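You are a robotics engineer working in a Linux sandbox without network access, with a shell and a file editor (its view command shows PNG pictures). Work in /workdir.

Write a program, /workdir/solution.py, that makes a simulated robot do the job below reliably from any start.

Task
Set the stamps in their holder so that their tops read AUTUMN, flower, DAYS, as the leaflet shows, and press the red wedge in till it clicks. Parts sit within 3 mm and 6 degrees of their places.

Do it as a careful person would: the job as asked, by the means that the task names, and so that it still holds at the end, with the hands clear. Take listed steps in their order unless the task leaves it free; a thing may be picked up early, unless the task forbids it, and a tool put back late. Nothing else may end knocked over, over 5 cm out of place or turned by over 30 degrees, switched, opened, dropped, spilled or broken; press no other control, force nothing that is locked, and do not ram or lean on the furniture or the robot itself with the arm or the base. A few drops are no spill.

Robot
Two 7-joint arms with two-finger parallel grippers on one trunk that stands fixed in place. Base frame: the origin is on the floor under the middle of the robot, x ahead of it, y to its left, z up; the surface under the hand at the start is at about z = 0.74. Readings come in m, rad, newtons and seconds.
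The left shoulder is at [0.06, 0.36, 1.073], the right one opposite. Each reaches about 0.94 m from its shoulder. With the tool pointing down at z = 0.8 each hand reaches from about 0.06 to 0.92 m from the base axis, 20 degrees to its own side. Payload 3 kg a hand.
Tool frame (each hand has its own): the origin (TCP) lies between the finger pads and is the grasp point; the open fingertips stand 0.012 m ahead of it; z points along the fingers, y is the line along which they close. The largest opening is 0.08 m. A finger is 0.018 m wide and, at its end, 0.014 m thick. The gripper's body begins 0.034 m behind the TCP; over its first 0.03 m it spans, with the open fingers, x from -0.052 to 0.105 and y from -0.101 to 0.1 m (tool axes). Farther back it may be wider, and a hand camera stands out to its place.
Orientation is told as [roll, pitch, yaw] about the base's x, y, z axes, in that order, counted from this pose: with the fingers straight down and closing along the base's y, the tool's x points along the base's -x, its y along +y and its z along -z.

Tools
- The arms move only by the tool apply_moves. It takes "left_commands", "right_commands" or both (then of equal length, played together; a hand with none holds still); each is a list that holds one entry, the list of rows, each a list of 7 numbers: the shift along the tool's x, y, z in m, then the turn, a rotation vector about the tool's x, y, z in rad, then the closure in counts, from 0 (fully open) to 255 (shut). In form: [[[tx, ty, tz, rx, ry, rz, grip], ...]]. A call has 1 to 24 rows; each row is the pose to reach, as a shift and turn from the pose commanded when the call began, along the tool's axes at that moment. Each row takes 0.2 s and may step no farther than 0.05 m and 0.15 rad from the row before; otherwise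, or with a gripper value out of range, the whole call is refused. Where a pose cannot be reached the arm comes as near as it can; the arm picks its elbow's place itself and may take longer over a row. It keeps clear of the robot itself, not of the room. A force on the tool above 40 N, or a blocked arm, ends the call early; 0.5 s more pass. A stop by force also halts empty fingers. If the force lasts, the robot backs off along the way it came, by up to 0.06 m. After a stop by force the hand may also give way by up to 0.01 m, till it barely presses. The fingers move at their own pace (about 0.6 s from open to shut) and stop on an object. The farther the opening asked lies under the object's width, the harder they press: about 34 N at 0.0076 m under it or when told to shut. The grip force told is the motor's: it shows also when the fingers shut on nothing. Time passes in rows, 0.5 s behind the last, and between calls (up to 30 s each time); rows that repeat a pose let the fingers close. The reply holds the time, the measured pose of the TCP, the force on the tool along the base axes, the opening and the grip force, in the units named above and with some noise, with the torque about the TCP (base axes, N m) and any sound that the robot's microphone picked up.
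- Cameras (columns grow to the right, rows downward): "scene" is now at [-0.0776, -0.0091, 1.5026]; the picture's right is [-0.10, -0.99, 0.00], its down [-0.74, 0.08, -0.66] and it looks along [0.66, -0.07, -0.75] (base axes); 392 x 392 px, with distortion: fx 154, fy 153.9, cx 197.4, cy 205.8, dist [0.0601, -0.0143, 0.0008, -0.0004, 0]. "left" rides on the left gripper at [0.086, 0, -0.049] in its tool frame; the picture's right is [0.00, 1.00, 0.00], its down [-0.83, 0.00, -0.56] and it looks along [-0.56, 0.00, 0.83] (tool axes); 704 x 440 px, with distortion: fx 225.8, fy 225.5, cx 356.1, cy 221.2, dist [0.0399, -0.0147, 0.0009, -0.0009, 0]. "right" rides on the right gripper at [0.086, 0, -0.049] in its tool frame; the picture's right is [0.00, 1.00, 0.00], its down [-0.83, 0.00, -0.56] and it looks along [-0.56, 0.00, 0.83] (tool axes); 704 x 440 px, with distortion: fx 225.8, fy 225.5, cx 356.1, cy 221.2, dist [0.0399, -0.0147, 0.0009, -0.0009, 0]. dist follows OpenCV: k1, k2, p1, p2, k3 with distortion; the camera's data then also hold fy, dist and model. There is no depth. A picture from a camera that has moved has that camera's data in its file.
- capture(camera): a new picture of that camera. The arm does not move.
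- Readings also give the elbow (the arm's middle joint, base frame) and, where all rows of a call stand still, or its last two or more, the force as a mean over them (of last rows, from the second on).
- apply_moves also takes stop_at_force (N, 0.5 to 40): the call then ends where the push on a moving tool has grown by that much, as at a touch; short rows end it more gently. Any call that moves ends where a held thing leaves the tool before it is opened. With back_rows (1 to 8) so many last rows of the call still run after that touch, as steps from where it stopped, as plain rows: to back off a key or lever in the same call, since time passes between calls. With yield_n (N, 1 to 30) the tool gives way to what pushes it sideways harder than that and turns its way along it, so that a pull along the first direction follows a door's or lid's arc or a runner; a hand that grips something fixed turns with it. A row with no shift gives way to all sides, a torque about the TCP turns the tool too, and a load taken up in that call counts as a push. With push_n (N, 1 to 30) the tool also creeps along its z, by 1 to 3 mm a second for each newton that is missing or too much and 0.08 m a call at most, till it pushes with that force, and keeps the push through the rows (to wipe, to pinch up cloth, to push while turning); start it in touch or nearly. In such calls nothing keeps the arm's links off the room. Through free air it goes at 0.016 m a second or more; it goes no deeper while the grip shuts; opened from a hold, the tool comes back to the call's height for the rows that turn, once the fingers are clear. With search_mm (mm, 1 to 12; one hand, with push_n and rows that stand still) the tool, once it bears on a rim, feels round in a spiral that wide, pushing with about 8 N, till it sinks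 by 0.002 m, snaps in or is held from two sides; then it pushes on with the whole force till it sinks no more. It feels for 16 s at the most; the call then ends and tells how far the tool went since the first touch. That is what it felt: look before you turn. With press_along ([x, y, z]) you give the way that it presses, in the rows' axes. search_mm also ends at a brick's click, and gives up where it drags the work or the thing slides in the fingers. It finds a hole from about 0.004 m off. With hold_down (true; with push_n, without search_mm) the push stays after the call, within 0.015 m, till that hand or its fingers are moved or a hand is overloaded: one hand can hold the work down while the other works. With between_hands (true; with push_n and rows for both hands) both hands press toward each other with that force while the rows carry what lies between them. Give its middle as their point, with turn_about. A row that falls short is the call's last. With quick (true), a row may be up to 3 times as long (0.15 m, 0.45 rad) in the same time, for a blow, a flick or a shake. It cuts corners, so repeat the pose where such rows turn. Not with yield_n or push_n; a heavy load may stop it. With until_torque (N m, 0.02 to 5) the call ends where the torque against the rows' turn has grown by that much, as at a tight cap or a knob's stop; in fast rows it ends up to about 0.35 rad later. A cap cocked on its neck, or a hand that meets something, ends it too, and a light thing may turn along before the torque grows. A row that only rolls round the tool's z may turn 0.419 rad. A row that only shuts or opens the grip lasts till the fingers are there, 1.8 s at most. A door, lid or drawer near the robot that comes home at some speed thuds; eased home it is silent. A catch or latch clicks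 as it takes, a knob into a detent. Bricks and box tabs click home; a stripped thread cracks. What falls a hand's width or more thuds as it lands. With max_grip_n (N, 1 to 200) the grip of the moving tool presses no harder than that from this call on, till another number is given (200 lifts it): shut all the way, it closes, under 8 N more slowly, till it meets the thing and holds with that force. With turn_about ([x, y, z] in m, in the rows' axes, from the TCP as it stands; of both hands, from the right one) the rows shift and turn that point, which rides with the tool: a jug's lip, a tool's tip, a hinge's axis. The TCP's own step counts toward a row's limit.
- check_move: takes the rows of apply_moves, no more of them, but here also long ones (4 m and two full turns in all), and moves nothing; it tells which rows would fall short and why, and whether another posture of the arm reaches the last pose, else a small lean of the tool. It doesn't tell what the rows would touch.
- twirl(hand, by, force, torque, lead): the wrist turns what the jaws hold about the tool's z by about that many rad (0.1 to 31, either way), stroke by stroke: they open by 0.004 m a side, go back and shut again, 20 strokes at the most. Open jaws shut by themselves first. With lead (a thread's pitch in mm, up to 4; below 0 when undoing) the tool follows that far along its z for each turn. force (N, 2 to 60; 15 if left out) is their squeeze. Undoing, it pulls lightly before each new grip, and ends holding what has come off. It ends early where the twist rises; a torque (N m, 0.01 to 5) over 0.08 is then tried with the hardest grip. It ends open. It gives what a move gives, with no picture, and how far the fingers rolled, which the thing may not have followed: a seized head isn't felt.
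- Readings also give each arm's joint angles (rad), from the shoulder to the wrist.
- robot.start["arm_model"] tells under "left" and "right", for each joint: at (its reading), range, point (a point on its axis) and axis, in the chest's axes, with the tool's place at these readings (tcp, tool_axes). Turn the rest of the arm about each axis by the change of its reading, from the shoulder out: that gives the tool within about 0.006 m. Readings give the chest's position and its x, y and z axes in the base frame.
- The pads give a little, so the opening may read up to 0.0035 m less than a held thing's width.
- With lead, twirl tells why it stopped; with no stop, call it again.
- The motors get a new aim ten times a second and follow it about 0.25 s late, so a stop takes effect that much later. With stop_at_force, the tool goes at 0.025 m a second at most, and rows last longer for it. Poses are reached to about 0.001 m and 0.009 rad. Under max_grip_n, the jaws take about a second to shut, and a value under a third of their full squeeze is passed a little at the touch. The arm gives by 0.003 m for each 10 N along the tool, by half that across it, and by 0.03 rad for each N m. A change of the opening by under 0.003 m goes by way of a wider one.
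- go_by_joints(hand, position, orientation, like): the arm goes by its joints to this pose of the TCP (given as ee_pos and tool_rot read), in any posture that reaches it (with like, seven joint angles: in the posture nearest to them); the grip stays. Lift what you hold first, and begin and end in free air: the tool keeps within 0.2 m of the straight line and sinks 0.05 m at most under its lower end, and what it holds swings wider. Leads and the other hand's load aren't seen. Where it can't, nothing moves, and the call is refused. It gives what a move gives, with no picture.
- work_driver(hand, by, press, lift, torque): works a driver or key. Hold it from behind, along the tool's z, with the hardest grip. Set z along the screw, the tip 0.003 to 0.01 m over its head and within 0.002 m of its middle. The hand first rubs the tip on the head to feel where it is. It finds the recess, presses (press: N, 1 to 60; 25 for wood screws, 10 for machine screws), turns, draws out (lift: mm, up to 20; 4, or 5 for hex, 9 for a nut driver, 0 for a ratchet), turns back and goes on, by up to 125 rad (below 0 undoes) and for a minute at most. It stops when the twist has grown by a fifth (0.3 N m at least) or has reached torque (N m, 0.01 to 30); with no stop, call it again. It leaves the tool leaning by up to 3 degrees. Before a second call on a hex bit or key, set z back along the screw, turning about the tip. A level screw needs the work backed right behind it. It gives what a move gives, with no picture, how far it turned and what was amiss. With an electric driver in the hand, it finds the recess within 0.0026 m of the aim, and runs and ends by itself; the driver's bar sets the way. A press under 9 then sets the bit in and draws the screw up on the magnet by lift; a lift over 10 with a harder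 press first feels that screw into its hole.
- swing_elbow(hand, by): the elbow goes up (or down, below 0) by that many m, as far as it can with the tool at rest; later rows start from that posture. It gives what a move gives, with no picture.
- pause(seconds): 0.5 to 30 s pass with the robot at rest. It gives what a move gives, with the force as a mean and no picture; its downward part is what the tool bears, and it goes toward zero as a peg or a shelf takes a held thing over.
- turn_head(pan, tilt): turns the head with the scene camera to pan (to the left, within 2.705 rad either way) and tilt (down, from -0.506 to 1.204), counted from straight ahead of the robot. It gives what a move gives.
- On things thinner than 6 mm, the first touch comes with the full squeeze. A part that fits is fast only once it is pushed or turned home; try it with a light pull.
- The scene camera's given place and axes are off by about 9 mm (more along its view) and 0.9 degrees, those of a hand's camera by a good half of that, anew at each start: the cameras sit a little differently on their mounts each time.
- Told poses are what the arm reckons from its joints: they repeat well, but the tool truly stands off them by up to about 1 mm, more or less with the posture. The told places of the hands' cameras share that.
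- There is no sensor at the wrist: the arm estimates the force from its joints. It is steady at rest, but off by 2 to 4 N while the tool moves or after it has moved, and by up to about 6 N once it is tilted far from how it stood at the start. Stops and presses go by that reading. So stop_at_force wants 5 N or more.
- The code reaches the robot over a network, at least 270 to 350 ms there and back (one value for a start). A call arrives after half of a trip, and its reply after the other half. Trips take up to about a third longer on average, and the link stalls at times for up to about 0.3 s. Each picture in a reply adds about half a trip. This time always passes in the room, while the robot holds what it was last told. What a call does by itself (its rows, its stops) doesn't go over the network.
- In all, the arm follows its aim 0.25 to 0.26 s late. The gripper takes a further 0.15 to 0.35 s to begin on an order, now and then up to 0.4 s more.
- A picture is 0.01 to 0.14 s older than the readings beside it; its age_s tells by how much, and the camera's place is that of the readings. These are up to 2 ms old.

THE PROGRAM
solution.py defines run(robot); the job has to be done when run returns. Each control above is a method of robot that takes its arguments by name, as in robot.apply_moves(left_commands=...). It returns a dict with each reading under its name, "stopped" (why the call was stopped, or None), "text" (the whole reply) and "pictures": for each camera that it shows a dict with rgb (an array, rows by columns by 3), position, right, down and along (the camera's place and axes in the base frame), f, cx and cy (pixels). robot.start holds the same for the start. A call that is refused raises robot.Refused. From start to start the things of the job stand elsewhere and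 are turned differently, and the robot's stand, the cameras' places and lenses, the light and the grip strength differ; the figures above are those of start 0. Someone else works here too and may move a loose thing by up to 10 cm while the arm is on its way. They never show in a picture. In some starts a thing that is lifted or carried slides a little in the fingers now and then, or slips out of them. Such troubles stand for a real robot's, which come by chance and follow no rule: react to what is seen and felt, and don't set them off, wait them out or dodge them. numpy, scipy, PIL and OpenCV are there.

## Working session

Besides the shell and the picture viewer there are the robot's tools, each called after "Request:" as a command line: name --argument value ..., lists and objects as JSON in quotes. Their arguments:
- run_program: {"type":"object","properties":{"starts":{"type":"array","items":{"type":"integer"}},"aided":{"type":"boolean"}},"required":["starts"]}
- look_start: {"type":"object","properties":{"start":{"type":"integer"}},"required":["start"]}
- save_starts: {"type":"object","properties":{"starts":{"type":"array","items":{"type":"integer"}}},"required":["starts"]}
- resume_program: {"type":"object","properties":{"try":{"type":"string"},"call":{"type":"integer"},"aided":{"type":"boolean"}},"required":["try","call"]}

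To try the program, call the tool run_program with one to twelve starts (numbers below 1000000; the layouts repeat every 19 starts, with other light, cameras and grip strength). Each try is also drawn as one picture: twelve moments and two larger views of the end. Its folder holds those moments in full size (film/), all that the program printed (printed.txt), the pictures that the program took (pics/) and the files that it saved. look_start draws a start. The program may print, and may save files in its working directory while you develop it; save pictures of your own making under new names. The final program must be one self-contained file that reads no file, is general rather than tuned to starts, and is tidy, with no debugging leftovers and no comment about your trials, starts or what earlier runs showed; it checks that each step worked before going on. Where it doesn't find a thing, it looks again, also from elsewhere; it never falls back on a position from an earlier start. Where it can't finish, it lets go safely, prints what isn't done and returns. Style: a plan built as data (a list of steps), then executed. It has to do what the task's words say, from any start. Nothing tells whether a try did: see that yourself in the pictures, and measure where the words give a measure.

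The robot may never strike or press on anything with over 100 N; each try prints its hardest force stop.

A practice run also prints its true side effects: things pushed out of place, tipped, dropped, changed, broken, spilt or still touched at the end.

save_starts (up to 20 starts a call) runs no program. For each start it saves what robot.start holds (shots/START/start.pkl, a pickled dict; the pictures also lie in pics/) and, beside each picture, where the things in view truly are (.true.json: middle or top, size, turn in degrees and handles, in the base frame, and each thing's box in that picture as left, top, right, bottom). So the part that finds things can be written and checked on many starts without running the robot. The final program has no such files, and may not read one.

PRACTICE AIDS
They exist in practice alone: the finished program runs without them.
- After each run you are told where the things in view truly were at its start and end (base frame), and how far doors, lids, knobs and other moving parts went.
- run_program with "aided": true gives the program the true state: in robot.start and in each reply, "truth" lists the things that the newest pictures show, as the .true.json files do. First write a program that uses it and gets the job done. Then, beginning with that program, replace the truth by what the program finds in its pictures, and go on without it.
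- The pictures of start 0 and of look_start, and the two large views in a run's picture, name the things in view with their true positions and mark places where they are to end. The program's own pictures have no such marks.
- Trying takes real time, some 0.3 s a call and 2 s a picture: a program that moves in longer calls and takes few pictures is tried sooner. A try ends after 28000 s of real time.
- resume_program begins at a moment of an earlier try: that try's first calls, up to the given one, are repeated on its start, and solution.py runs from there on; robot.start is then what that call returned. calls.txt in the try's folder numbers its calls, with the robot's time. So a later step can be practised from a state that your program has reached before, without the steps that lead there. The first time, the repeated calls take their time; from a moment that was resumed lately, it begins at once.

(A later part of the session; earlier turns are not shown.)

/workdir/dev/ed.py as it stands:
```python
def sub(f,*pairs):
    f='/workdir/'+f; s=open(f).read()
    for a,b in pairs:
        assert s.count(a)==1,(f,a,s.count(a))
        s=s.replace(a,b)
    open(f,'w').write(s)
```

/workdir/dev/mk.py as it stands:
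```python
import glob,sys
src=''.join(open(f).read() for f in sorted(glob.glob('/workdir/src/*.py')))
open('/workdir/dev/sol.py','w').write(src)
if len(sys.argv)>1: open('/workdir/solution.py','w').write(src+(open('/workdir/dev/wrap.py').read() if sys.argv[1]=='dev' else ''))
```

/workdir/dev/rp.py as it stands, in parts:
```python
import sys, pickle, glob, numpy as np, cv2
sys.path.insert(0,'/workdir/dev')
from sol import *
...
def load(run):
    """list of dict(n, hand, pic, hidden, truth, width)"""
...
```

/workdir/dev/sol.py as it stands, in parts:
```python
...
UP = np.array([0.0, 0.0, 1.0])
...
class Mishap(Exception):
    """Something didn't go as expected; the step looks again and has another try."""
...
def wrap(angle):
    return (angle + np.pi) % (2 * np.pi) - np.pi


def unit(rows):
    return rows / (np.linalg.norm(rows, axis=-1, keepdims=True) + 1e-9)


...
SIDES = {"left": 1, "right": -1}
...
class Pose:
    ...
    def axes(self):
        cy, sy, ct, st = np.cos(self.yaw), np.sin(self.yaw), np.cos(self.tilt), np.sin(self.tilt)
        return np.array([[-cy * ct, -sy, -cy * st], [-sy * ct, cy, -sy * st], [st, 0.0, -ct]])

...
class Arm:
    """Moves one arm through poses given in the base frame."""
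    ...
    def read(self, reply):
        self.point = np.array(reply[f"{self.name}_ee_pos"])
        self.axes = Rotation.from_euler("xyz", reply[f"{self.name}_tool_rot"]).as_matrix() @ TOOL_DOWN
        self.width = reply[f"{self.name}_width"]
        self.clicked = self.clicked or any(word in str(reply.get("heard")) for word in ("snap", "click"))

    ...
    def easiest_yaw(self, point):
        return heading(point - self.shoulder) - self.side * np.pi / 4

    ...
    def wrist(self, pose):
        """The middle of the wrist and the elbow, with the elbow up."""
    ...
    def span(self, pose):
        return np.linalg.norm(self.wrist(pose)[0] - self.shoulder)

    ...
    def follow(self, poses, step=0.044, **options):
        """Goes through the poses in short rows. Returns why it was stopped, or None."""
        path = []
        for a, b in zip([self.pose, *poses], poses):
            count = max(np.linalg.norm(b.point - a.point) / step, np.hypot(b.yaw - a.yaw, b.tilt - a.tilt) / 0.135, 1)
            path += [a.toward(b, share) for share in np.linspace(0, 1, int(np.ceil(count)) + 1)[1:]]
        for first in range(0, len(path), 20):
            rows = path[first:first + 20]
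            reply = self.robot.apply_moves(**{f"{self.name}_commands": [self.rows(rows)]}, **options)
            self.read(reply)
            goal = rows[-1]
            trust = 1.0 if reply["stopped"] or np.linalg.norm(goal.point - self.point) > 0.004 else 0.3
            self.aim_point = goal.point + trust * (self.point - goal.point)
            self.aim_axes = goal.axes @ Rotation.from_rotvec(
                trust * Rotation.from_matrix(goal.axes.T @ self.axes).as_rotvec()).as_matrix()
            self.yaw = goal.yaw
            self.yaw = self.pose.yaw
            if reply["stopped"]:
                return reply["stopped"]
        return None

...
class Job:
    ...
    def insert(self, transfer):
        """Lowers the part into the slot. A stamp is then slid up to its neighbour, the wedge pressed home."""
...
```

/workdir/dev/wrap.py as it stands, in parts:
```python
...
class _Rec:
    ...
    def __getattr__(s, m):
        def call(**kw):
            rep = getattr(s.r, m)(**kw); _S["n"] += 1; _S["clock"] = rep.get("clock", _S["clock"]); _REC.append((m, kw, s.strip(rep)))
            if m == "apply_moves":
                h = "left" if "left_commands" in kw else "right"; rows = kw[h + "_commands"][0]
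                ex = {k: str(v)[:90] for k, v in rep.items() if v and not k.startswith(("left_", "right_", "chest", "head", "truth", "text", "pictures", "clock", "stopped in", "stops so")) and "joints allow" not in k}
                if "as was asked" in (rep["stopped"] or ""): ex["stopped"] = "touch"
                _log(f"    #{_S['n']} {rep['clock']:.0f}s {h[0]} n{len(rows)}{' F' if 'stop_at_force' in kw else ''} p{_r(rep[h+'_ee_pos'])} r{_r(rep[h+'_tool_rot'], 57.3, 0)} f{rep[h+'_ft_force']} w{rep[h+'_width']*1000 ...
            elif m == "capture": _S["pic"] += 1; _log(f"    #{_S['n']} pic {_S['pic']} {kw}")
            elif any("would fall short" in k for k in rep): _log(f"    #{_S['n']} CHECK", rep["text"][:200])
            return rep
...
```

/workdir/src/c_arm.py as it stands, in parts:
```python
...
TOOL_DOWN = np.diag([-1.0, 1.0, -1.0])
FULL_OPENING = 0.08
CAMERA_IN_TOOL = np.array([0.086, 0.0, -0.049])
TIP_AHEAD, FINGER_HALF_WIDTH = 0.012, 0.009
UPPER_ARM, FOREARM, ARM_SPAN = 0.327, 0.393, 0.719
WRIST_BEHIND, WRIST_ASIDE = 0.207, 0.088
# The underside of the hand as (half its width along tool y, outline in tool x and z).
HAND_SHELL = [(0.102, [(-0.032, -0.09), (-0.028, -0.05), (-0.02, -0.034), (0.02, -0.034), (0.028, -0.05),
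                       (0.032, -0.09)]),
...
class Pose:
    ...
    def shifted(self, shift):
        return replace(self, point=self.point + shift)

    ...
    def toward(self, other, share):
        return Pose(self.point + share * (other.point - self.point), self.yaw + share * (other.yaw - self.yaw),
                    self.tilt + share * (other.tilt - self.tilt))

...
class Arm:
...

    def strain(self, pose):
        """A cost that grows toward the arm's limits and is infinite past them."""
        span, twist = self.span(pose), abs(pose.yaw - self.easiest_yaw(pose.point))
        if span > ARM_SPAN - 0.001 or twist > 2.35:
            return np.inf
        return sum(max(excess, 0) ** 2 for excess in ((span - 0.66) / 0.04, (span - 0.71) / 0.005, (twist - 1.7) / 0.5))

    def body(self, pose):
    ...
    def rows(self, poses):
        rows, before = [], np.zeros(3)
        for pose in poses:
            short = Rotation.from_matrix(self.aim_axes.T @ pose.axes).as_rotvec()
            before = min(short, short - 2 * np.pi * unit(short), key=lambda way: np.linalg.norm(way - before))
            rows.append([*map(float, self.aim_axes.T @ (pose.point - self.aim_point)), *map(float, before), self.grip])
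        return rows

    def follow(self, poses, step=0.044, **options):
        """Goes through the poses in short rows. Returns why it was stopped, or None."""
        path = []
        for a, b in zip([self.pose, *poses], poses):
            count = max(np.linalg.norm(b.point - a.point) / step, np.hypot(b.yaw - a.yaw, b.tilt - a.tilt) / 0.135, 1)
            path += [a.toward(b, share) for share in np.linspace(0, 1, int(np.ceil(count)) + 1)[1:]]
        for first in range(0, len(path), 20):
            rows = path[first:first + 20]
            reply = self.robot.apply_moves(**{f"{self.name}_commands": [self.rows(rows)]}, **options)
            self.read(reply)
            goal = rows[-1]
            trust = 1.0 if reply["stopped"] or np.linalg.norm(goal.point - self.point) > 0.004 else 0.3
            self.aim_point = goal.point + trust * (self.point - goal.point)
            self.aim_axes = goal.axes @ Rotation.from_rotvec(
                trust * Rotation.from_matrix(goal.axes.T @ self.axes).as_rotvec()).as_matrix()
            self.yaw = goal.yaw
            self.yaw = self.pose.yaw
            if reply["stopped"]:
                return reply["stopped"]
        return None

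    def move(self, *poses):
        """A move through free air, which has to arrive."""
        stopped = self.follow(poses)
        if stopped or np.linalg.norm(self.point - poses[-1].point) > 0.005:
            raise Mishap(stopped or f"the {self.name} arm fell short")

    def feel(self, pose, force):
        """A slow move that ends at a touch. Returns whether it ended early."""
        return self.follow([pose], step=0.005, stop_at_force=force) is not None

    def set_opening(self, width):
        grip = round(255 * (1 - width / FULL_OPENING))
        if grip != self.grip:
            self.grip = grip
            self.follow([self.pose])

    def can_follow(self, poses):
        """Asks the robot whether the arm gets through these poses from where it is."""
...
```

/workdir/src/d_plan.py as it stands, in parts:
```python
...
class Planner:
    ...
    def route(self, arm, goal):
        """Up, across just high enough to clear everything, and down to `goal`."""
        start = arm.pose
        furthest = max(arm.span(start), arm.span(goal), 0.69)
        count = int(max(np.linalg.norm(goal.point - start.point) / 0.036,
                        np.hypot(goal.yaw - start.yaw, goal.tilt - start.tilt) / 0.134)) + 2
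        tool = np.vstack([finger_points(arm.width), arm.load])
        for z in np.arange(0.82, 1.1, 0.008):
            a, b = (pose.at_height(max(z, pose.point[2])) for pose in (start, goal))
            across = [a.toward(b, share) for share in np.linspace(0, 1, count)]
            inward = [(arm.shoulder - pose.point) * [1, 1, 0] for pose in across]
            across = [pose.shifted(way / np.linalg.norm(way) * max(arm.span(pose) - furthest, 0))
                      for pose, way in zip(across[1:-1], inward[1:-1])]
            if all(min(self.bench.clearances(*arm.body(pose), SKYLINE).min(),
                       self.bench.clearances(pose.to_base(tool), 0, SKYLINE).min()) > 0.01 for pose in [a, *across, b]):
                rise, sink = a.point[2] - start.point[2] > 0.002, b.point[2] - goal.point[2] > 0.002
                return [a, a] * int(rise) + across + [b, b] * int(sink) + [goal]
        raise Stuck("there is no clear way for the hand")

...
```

```bash
cd /workdir && python3 dev/mk.py && cat > dev/w1.py <<'E'
import sys,glob,pickle; sys.path.insert(0,'/workdir/dev')
from rp import *
rows=[]
for d in sorted(glob.glob('/workdir/runs/*/rec.pkl')):
    rec=pickle.load(open(d,'rb'))
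    class R: start=rec[0][2]
    arms={n:Arm(R,n) for n in SIDES}
    for i,(m,kw,rep) in enumerate(rec):
        if m!='apply_moves': continue
        h='left' if 'left_commands' in kw else 'right'; a=arms[h]; a.read(rep); a.aim_point,a.aim_axes=a.point,a.axes; p=a.pose
        w,e=a.wrist(p); f=unit(w-e); q=rep[h+'_joint angles']
        out=unit(f*[1,1,0]); slope=np.arctan2(-f[2],f@out)+0.21
        down=-np.sin(slope)*out-np.cos(slope)*UP
        rows.append((d.split('/')[-2],i,h,p.axes[:,2]@down,np.degrees(p.tilt),q[4],q[5],q[6],a.span(p),np.linalg.norm(e-rep[h+'_elbow']),wrap(p.yaw-a.easiest_yaw(p.point))))
b=np.array([r[3:] for r in rows])
for lo in np.arange(-.7,1.0,.1):
    s=b[(b[:,0]>=lo)&(b[:,0]<lo+.1)]
    if len(s): print('%.1f n=%d |q5| med %.2f max %.2f  q6 min %.2f med %.2f  elbow err med %.3f max %.3f tilts'%(lo,len(s),np.median(abs(s[:,2])),abs(s[:,2]).max(),s[:,3].min(),np.median(s[:,3]),np.median(s[:,6]),s[:,6].max()),np.unique(np.round(s[:,1]/5)*5)[[0,-1]])
pickle.dump(rows,open('/tmp/w1.pkl','wb'))
E
python3 dev/w1.py; grep -n "" runs/010_start25/log.txt | tail -60 | cut -c1-200
```

```text
-0.7 n=8 |q5| med 2.53 max 2.58  q6 min 0.53 med 0.76  elbow err med 0.067 max 0.166 tilts [60. 60.]
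-0.6 n=16 |q5| med 2.44 max 2.52  q6 min 0.47 med 0.80  elbow err med 0.038 max 0.152 tilts [60. 60.]
-0.5 n=19 |q5| med 2.37 max 2.70  q6 min 0.34 med 0.72  elbow err med 0.021 max 0.380 tilts [-45.  60.]
-0.4 n=5 |q5| med 2.13 max 2.23  q6 min -0.55 med 0.53  elbow err med 0.112 max 0.181 tilts [-45.  55.]
-0.3 n=6 |q5| med 2.20 max 2.85  q6 min -0.36 med 0.08  elbow err med 0.099 max 0.284 tilts [-45. -30.]
-0.2 n=13 |q5| med 1.90 max 2.36  q6 min -0.52 med 0.59  elbow err med 0.185 max 0.247 tilts [-30.  60.]
-0.1 n=15 |q5| med 1.06 max 1.64  q6 min -0.15 med -0.03  elbow err med 0.140 max 0.355 tilts [-30. -20.]
-0.0 n=18 |q5| med 0.42 max 1.59  q6 min -0.01 med 0.09  elbow err med 0.161 max 0.346 tilts [-30. -25.]
0.1 n=17 |q5| med 0.53 max 2.71  q6 min -0.57 med 0.20  elbow err med 0.042 max 0.156 tilts [-30.  15.]
0.2 n=40 |q5| med 0.46 max 2.85  q6 min -0.57 med 0.34  elbow err med 0.077 max 0.292 tilts [-30.  60.]
0.3 n=111 |q5| med 0.46 max 1.55  q6 min 0.31 med 0.42  elbow err med 0.076 max 0.259 tilts [-20.  60.]
0.4 n=228 |q5| med 0.49 max 1.51  q6 min 0.41 med 0.55  elbow err med 0.086 max 0.299 tilts [-30.  55.]
0.5 n=640 |q5| med 0.42 max 1.35  q6 min 0.52 med 0.65  elbow err med 0.070 max 0.279 tilts [-35.  15.]
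0.6 n=693 |q5| med 0.48 max 1.48  q6 min 0.65 med 0.79  elbow err med 0.083 max 0.275 tilts [-30.  20.]
0.7 n=653 |q5| med 0.47 max 1.52  q6 min 0.78 med 0.96  elbow err med 0.068 max 0.250 tilts [-30.  20.]
0.8 n=1005 |q5| med 0.41 max 1.37  q6 min 0.90 med 1.06  elbow err med 0.054 max 0.301 tilts [-30.  30.]
0.9 n=172 |q5| med 0.16 max 1.06  q6 min 1.12 med 1.22  elbow err med 0.015 max 0.175 tilts [-30.  40.]
316:    #298 501s r n15 F p[815.4, -100.5, 791.7] r[-0.0, -10.0, 39.0] f[0.3, -0.3, 1.9] w36.5 q4,7=1.08,-0.15 
317:    #299 503s r n1 p[815.4, -100.5, 791.9] r[0.0, -10.0, 39.0] f[-0.1, -0.6, 1.2] w21.5 q4,7=1.082,-0.15 
318:    #300 506s r n14 p[539.9, 139.8, 864.3] r[-0.0, -10.0, 0.0] f[0.5, 0.6, 0.3] w21.5 q4,7=1.702,1.19 
319:    #301 pic 53 {'camera': 'right'}
320:    #302 511s r n16 F p[539.0, 140.0, 792.2] r[-0.0, -10.0, -0.0] f[0.0, -0.5, 1.9] w21.5 q4,7=1.669,1.25 {'stopped': 'touch'}
321:    #303 513s r n1 p[539.2, 139.8, 792.2] r[0.0, -10.0, -0.0] f[0.1, 0.0, 0.3] w31.6 q4,7=1.676,1.25 
322:    #304 514s r n2 p[539.4, 139.1, 863.3] r[0.0, -10.0, -0.0] f[2.0, 0.2, -0.3] w31.6 q4,7=1.714,1.192 
323:ADVANCE 9 Y t=514
324:    #305 519s r n19 p[350.2, -500.4, 999.5] r[0.0, 0.0, 0.0] f[1.1, 0.8, 0.9] w31.6 q4,7=2.861,-0.391 
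325:  choose Y [538.1, 139.3, 776.0] yaw -0 up 1 [true Y err [-0.9, -0.7, 0.0] yaw 0.0 tilt 0] -> SLOT left pick [539.1, 139.3, 792.0] -0/0 put [753.9, 14.8, 796.0] -90/0 w0.022 cost 3.8
326:    #308 522s l n1 p[349.6, 499.2, 1003.1] r[0.0, 0.0, 0.0] f[2.0, 0.9, 0.5] w36.5 q4,7=2.81,-1.007 
327:    #309 525s l n13 p[538.3, 139.4, 847.3] r[0.0, 0.0, 0.0] f[2.6, 1.2, -0.5] w36.5 q4,7=2.21,-0.29 
328:    #310 pic 54 {'camera': 'left'}
329:  choose Y [538.3, 141.0, 776.0] yaw -0 up 1 [true Y err [-0.7, 1.0, 0.0] yaw 0.0 tilt 0] -> SLOT left pick [539.3, 141.0, 792.0] -0/0 put [753.9, 14.8, 796.0] -90/0 w0.022 cost 3.4
330:    #313 528s l n1 p[539.5, 140.6, 848.1] r[0.0, 0.0, -0.0] f[1.7, 0.6, -0.8] w36.5 q4,7=2.21,-0.304 
331:    #314 531s l n12 F p[539.4, 140.9, 791.8] r[0.0, 0.0, -0.0] f[3.1, 0.8, 2.1] w36.5 q4,7=2.176,-0.353 
332:    #315 532s l n1 p[539.4, 140.9, 792.2] r[0.0, 0.0, -0.0] f[2.8, 0.7, 1.7] w21.5 q4,7=2.178,-0.353 
333:    #316 536s l n15 p[753.8, 13.6, 852.1] r[-0.0, -0.0, -90.0] f[0.6, 1.3, -1.0] w21.5 q4,7=1.018,-1.415 
334:    #317 pic 55 {'camera': 'left'}
335:    #318 538s l n1 p[753.7, 9.8, 851.9] r[-0.0, -0.0, -90.0] f[1.6, 1.3, -0.6] w21.5 q4,7=1.0,-1.405 
336:    #319 542s l n13 F p[754.6, 9.8, 795.8] r[0.0, -0.0, -90.0] f[3.4, 0.5, -0.5] w21.5 q4,7=0.962,-1.403 {'stopped': 'touch'}
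337:    #320 544s l n3 F p[754.3, 17.5, 796.5] r[0.0, -1.0, -90.0] f[3.8, -1.4, -0.4] w21.5 q4,7=1.018,-1.438 {'stopped': 'touch'}
338:    #321 545s l n1 p[753.3, 18.6, 796.3] r[-0.0, 0.0, -90.0] f[2.9, 1.5, -1.3] w31.6 q4,7=1.007,-1.431 
339:    #322 546s l n2 p[753.7, 18.5, 852.6] r[-0.0, -0.0, -90.0] f[0.9, 2.6, -1.3] w31.6 q4,7=1.04,-1.433 
340:    #323 pic 56 {'camera': 'left'}
341:  holder holder [753.5, 80.3, 768.5] yaw -90 up 1 [true holder err [-0.5, -0.7, 0.5] yaw -90.0 tilt 0]
342:  seated 9: Y [753.4, 15.5, 780.0] yaw -90 up 1 [true Y err [-0.6, 0.5, 0.0] yaw -90.0 tilt 0]
343:ADVANCE 10 S t=546
344:    #324 550s l n10 p[471.0, 71.7, 831.4] r[-0.0, 0.0, -165.0] f[1.8, 0.6, -0.3] w31.6 q4,7=2.337,-2.794 
345:    #325 pic 57 {'camera': 'left'}
346:    #326 554s l n12 p[452.6, 82.7, 831.7] r[-0.0, 0.0, -75.0] f[1.8, 0.3, 0.1] w31.6 q4,7=2.375,-1.391 
347:    #327 pic 58 {'camera': 'left'}
348:    #328 558s l n12 p[442.6, 64.4, 831.1] r[0.0, 0.0, 16.0] f[1.8, 1.1, -0.3] w31.6 q4,7=2.346,0.145 
349:    #329 pic 59 {'camera': 'left'}
350:  inspected unread stamp -> unread stamp [458.3, 69.5, 749.0] yaw -166 up 0 [true S err [-1.7, 0.5, 0.0] yaw -120.0 tilt 90]
351:  choose unread stamp [458.3, 69.5, 749.0] yaw -166 up 0 [true S err [-1.7, 0.5, 0.0] yaw -120.0 tilt 90] -> spot left pick [445.7, 66.3, 757.9] 14/-30 put [529.2, 139.3, 789.0] -180/60 w0.022 cos
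352:    #332 561s l n1 p[442.5, 64.4, 831.1] r[0.0, 0.0, 15.0] f[1.8, 1.1, 0.1] w36.5 q4,7=2.346,0.141 
353:    #333 563s l n4 p[445.8, 66.0, 864.2] r[0.0, -30.0, 14.0] f[1.0, 0.3, -1.2] w36.5 q4,7=2.487,0.243 
354:    #334 pic 60 {'camera': 'left'}
355:  choose unread stamp [458.3, 69.5, 749.0] yaw -166 up 0 [true S err [-1.7, 0.5, 0.0] yaw -120.0 tilt 90] -> spot left pick [445.7, 66.3, 757.9] 14/-30 put [529.2, 139.3, 789.0] -180/60 w0.022 cos
356:    #337 565s l n1 p[445.7, 66.0, 864.0] r[0.0, -30.0, 14.0] f[1.1, -0.1, -1.1] w36.5 q4,7=2.487,0.243 
357:    #338 570s l n20 F p[445.9, 66.1, 767.2] r[0.0, -30.0, 14.0] f[1.8, 1.6, 0.0] w36.5 q4,7=2.358,0.126 
358:    #339 571s l n2 F p[445.8, 66.5, 758.1] r[0.0, -30.0, 14.0] f[3.0, 2.1, 0.3] w36.5 q4,7=2.344,0.115 
359:    #340 573s l n1 p[445.8, 66.5, 758.1] r[0.0, -30.0, 14.0] f[2.9, 1.9, 0.4] w21.5 q4,7=2.344,0.115 
360:    #341 578s l n20 p[493.7, 108.1, 852.5] r[-0.0, 22.0, -96.0] f[1.7, 2.1, -0.6] w21.5 q4,7=2.224,-1.506 
361:    #342 583s l n14 p[528.8, 139.1, 840.8] r[-0.0, 60.0, 180.0] f[1.2, 0.0, -0.2] w21.5 q4,7=2.4,0.178 
362:    #343 pic 61 {'camera': 'left'}
363:    #344 586s l n12 F p[528.7, 139.7, 791.4] r[-0.0, 60.0, 180.0] f[2.4, 2.1, 1.0] w21.5 q4,7=2.351,0.295 {'stopped': 'touch'}
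364:    #345 588s l n1 p[528.6, 139.7, 791.3] r[0.0, 60.0, -180.0] f[3.1, 1.2, 0.2] w31.3 q4,7=2.353,0.302 
365:    #346 589s l n2 p[528.5, 140.2, 842.7] r[0.0, 60.0, -180.0] f[3.1, 1.5, -1.1] w31.3 q4,7=2.403,0.195 
366:    #347 592s l n8 p[548.6, 139.1, 833.3] r[0.0, 14.0, 180.0] f[2.2, 0.2, -1.7] w31.3 q4,7=1.768,0.113 {'left hand out of reach, approached as far as the arm can': 'row 7 (row 7: joint 6 at its en
367:  MISHAP in inspect the left arm fell short
368:  MISHAP in advance the left arm fell short
369:    #348 593s l n1 p[547.4, 140.0, 851.1] r[1.0, 14.0, 180.0] f[1.2, 0.3, -0.1] w31.3 q4,7=1.773,0.227 
370:    #349 pic 62 {'camera': 'left'}
371:ADVANCE 10 S t=593
372:    #350 CHECK left hand would fall short: row 1, 2 (row 1: joint 5, 6 at its end (1 is at the shoulder); short by 0.012 m and 0.244 rad; another posture of the arm reaches the last pose)
373:    #351 595s l n20 p[542.3, 147.1, 853.4] r[1.0, 14.0, -176.0] f[1.0, 1.3, -1.1] w31.3 q4,7=1.801,0.281 {'left hand out of reach, approached as far as the arm can': 'row 1 (row 1: joint 5, 6 at i
374:    #352 596s l n20 p[533.7, 162.8, 858.1] r[1.0, 14.0, -169.0] f[2.2, -0.2, 0.8] w31.3 q4,7=1.852,0.372 {'left hand out of reach, approached as far as the arm can': 'row 2 (row 2: joint 5, 6 at i
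375:END real 654 cpu 23
```

```bash
cd /workdir && python3 - <<'E'
import sys; sys.path.insert(0,'dev')
from ed import sub
sub('src/c_arm.py',
("WRIST_BEHIND, WRIST_ASIDE = 0.207, 0.088\n","WRIST_BEHIND, WRIST_ASIDE = 0.207, 0.088\nREST_POSTURE = [-0.34, -0.63, -0.12, 2.86, -0.08, 0.92, -0.39]\n"),
('''    def strain(self, pose):
        """A cost that grows toward the arm's limits and is infinite past them."""
        span, twist = self.span(pose), abs(pose.yaw - self.easiest_yaw(pose.point))
        if span > ARM_SPAN - 0.001 or twist > 2.35:
            return np.inf
        return sum(max(excess, 0) ** 2 for excess in ((span - 0.66) / 0.04, (span - 0.71) / 0.005, (twist - 1.7) / 0.5))
''','''    def bend(self, pose):
        """How much more steeply the fingers point down than the forearm. Below 0 the wrist flips over."""
        forearm = np.subtract(*self.wrist(pose))
        out = unit(forearm * [1, 1, 0])
        slope = np.arctan2(-forearm[2], forearm @ out) + FOREARM_KINK
        return -pose.axes[:, 2] @ (np.sin(slope) * out + np.cos(slope) * UP)

    def strain(self, pose):
        """A cost that grows toward the arm's limits and is infinite past them."""
        span, twist = self.span(pose), abs(pose.yaw - self.easiest_yaw(pose.point))
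        if span > ARM_SPAN - 0.001 or twist > 2.35 or (bend := self.bend(pose)) < 0:
            return np.inf
        excesses = (span - 0.66) / 0.04, (span - 0.71) / 0.005, (twist - 1.7) / 0.5, (0.3 - bend) / 0.2
        return sum(max(excess, 0) ** 2 for excess in excesses)

    def eased(self, pose, span, bend):
        """That pose, straightened up and drawn in as far as it takes to keep to this bend and span."""
        while abs(pose.tilt) > 0.04 and self.bend(pose) < bend:
            pose = replace(pose, tilt=pose.tilt - 0.04 * np.sign(pose.tilt))
        return pose.shifted(unit((self.shoulder - pose.point) * [1, 1, 0]) * max(self.span(pose) - span, 0))
'''),
("WRIST_BEHIND, WRIST_ASIDE = 0.207, 0.088\n","WRIST_BEHIND, WRIST_ASIDE, FOREARM_KINK = 0.207, 0.088, 0.21\n"),
('''            rows.append([*map(float, self.aim_axes.T @ (pose.point - self.aim_point)), *map(float, before), self.grip])
        return rows
''','''            rows.append(np.r_[self.aim_axes.T @ (pose.point - self.aim_point), before])
        lead_in = np.linspace(0, 1, min(int(np.linalg.norm(rows[0][3:]) / 0.148), 4) + 2)[1:-1]
        return [[*map(float, row), self.grip] for row in [*np.outer(lead_in, rows[0]), *rows]]
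'''),
('''            goal = rows[-1]
            trust = 1.0 if reply["stopped"] or np.linalg.norm(goal.point - self.point) > 0.004 else 0.3
''','''            goal = rows[-1]
            stopped = reply["stopped"] or (FELL_SHORT if any("out of reach" in key for key in reply) else None)
            trust = 1.0 if stopped or np.linalg.norm(goal.point - self.point) > 0.004 else 0.3
'''),
('''            self.yaw = goal.yaw
            self.yaw = self.pose.yaw
            if reply["stopped"]:
                return reply["stopped"]
        return None
''','''            self.yaw = min(rows, key=lambda row: np.linalg.norm(row.point - self.point)
                           + 0.05 * np.linalg.norm(row.axes - self.axes)).yaw
            if stopped:
                return stopped
        return None
'''),
('''        stopped = self.follow(poses)
        if stopped or np.linalg.norm(self.point - poses[-1].point) > 0.005:
            raise Mishap(stopped or f"the {self.name} arm fell short")
''','''        stopped = self.follow(poses)
        if stopped == FELL_SHORT:
            self.unwind()
        if stopped or np.linalg.norm(self.point - poses[-1].point) > 0.005:
            raise Mishap(stopped or FELL_SHORT)

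    def unwind(self):
        """Lifts the hand and goes to rest by the joints, which frees an arm that has run into their ends."""
        for _ in range(8):
            if self.point[2] < 0.97:
                self.follow([self.eased(self.pose.shifted(0.04 * UP), 0.7, -1)])
        self.read(self.robot.go_by_joints(hand=self.name, position=self.rest.point.tolist(),
                                          orientation=[0.0, 0.0, 0.0], like=REST_POSTURE))
        self.aim_point, self.aim_axes, self.yaw = self.point, self.axes, 0.0
'''),
("FULL_OPENING = 0.08\n","FULL_OPENING = 0.08\nFELL_SHORT = \"the arm fell short\"\n"),
)
sub('src/d_plan.py',
('''        furthest = max(arm.span(start), arm.span(goal), 0.69)
''','''        span, bend = max(arm.span(start), arm.span(goal), 0.69), min(arm.bend(start), arm.bend(goal), 0.3)
'''),
('''            across = [a.toward(b, share) for share in np.linspace(0, 1, count)]
            inward = [(arm.shoulder - pose.point) * [1, 1, 0] for pose in across]
            across = [pose.shifted(way / np.linalg.norm(way) * max(arm.span(pose) - furthest, 0))
                      for pose, way in zip(across[1:-1], inward[1:-1])]
''','''            across = [arm.eased(a.toward(b, share), span, bend) for share in np.linspace(0, 1, count)[1:-1]]
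'''))
E
python3 dev/mk.py && (python3 dev/u4.py 0 0 0 2 3 6 > /tmp/a.txt & python3 dev/u4.py 1 0 7 10 14 18 6 > /tmp/b.txt; wait; cat /tmp/a.txt /tmp/b.txt)
```

```text
0 A:~r0(1)l0(4) U:~r-26(3)l0(3) T:l0(4) U:r0(5) M:~l0(1)l0(4) N:r-10(6) f:~r0(4)^l45>-45(4)r0(4) D:^r35>-45(6)r0(4) A:r0(3) Y:~r-10(1)r0(3) S:r0(3) w:r0(2) 9s
2 A:~l0(1)l0(3) U:l0(3) T:^r35>-45(6)l0(4) U:~r0(1)l0(3) M:l0(3) N:l0(3) f:~l0(1)l0(3) D:l0(3) A:l0(3) Y:l0(3) S:l0(3) w:l0(3) 5s
3 A:l0(4) U:~r0(1)l0(5) T:l0(6) U:~r-10(5)^r40>-45(5)l0(6) M:~l0(4)^r-35>55(3)l-10(6) N:l-10(8) f:l-20(9) D:~l-30(4)r-23(10) A:~l0(1)r-20(8) Y:~r0(1)r-10(8) S:r-10(7) w:r-10(3) 9s
6 A:l0(3) U:~l-20(1)l0(3) T:l0(3) U:~r0(1)l0(3) M:~l0(1)l0(3) N:l0(3) f:~r0(1)l0(3) D:~r-10(2)l0(3) A:~l0(1)l0(4) Y:~r-10(1)l0(4) S:^r45>-45(4)l0(4) w:r0(2) 3s
7 A:~l0(1)l0(3) U:~l0(1)~l0(1)l0(3) T:l0(5) U:l0(3) M:l0(5) N:l0(4) f:l0(3) D:~l0(1)l0(3) A:^r40>-45(4)~l0(1)l0(4) Y:l0(6) S:~l0(1)l0(4) w:~r0(5)^l-30>60(4)r0(2) 5s
10 A:l0(4) U:l0(5) T:l0(4) U:~r-10(1)l0(3) M:l0(3) N:l0(3) f:~l10(5)^r-30>60(3)l0(3) D:l0(3) A:l0(3) Y:l0(4) S:~r0(1)l0(3) w:l0(2) 5s
14 A:l0(3) U:~l-10(1)l0(3) T:l0(5) U:~r0(1)l0(3) M:l0(5) N:l0(3) f:^l-30>60(7)l0(4) D:l0(3) A:l0(3) Y:^l35>-45(6)~r0(1)l0(3) S:r0(4) w:l0(2) 8s
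18 A:l-23(8) U:l0(5) T:l0(6) U:~r0(1)l0(6) M:l-10(7) N:l-10(8) f:^r-30>60(6)l-20(9) D:r-20(10) A:~l0(1)r-20(8) Y:r-10(8) S:~l0(1)r-10(6) w:r-10(4) 5s
6 A:l0(3) U:~l-20(1)l0(3) T:l0(3) U:~r0(1)l0(3) M:~l0(1)l0(3) N:l0(3) f:~r0(1)l0(3) D:~r-10(2)l0(3) A:~l0(1)l0(4) Y:~r-10(1)l0(4) S:^l35>-45(6)r0(4) w:r0(2) 7s
```

```bash
cd /workdir && python3 - <<'E'
import sys; sys.path.insert(0,'dev')
from ed import sub
sub('src/c_arm.py',
('''            self.yaw = min(rows, key=lambda row: np.linalg.norm(row.point - self.point)
                           + 0.05 * np.linalg.norm(row.axes - self.axes)).yaw
''','''            self.yaw = goal.yaw
'''))
E
python3 dev/mk.py dev
```

```text
(no output)
```

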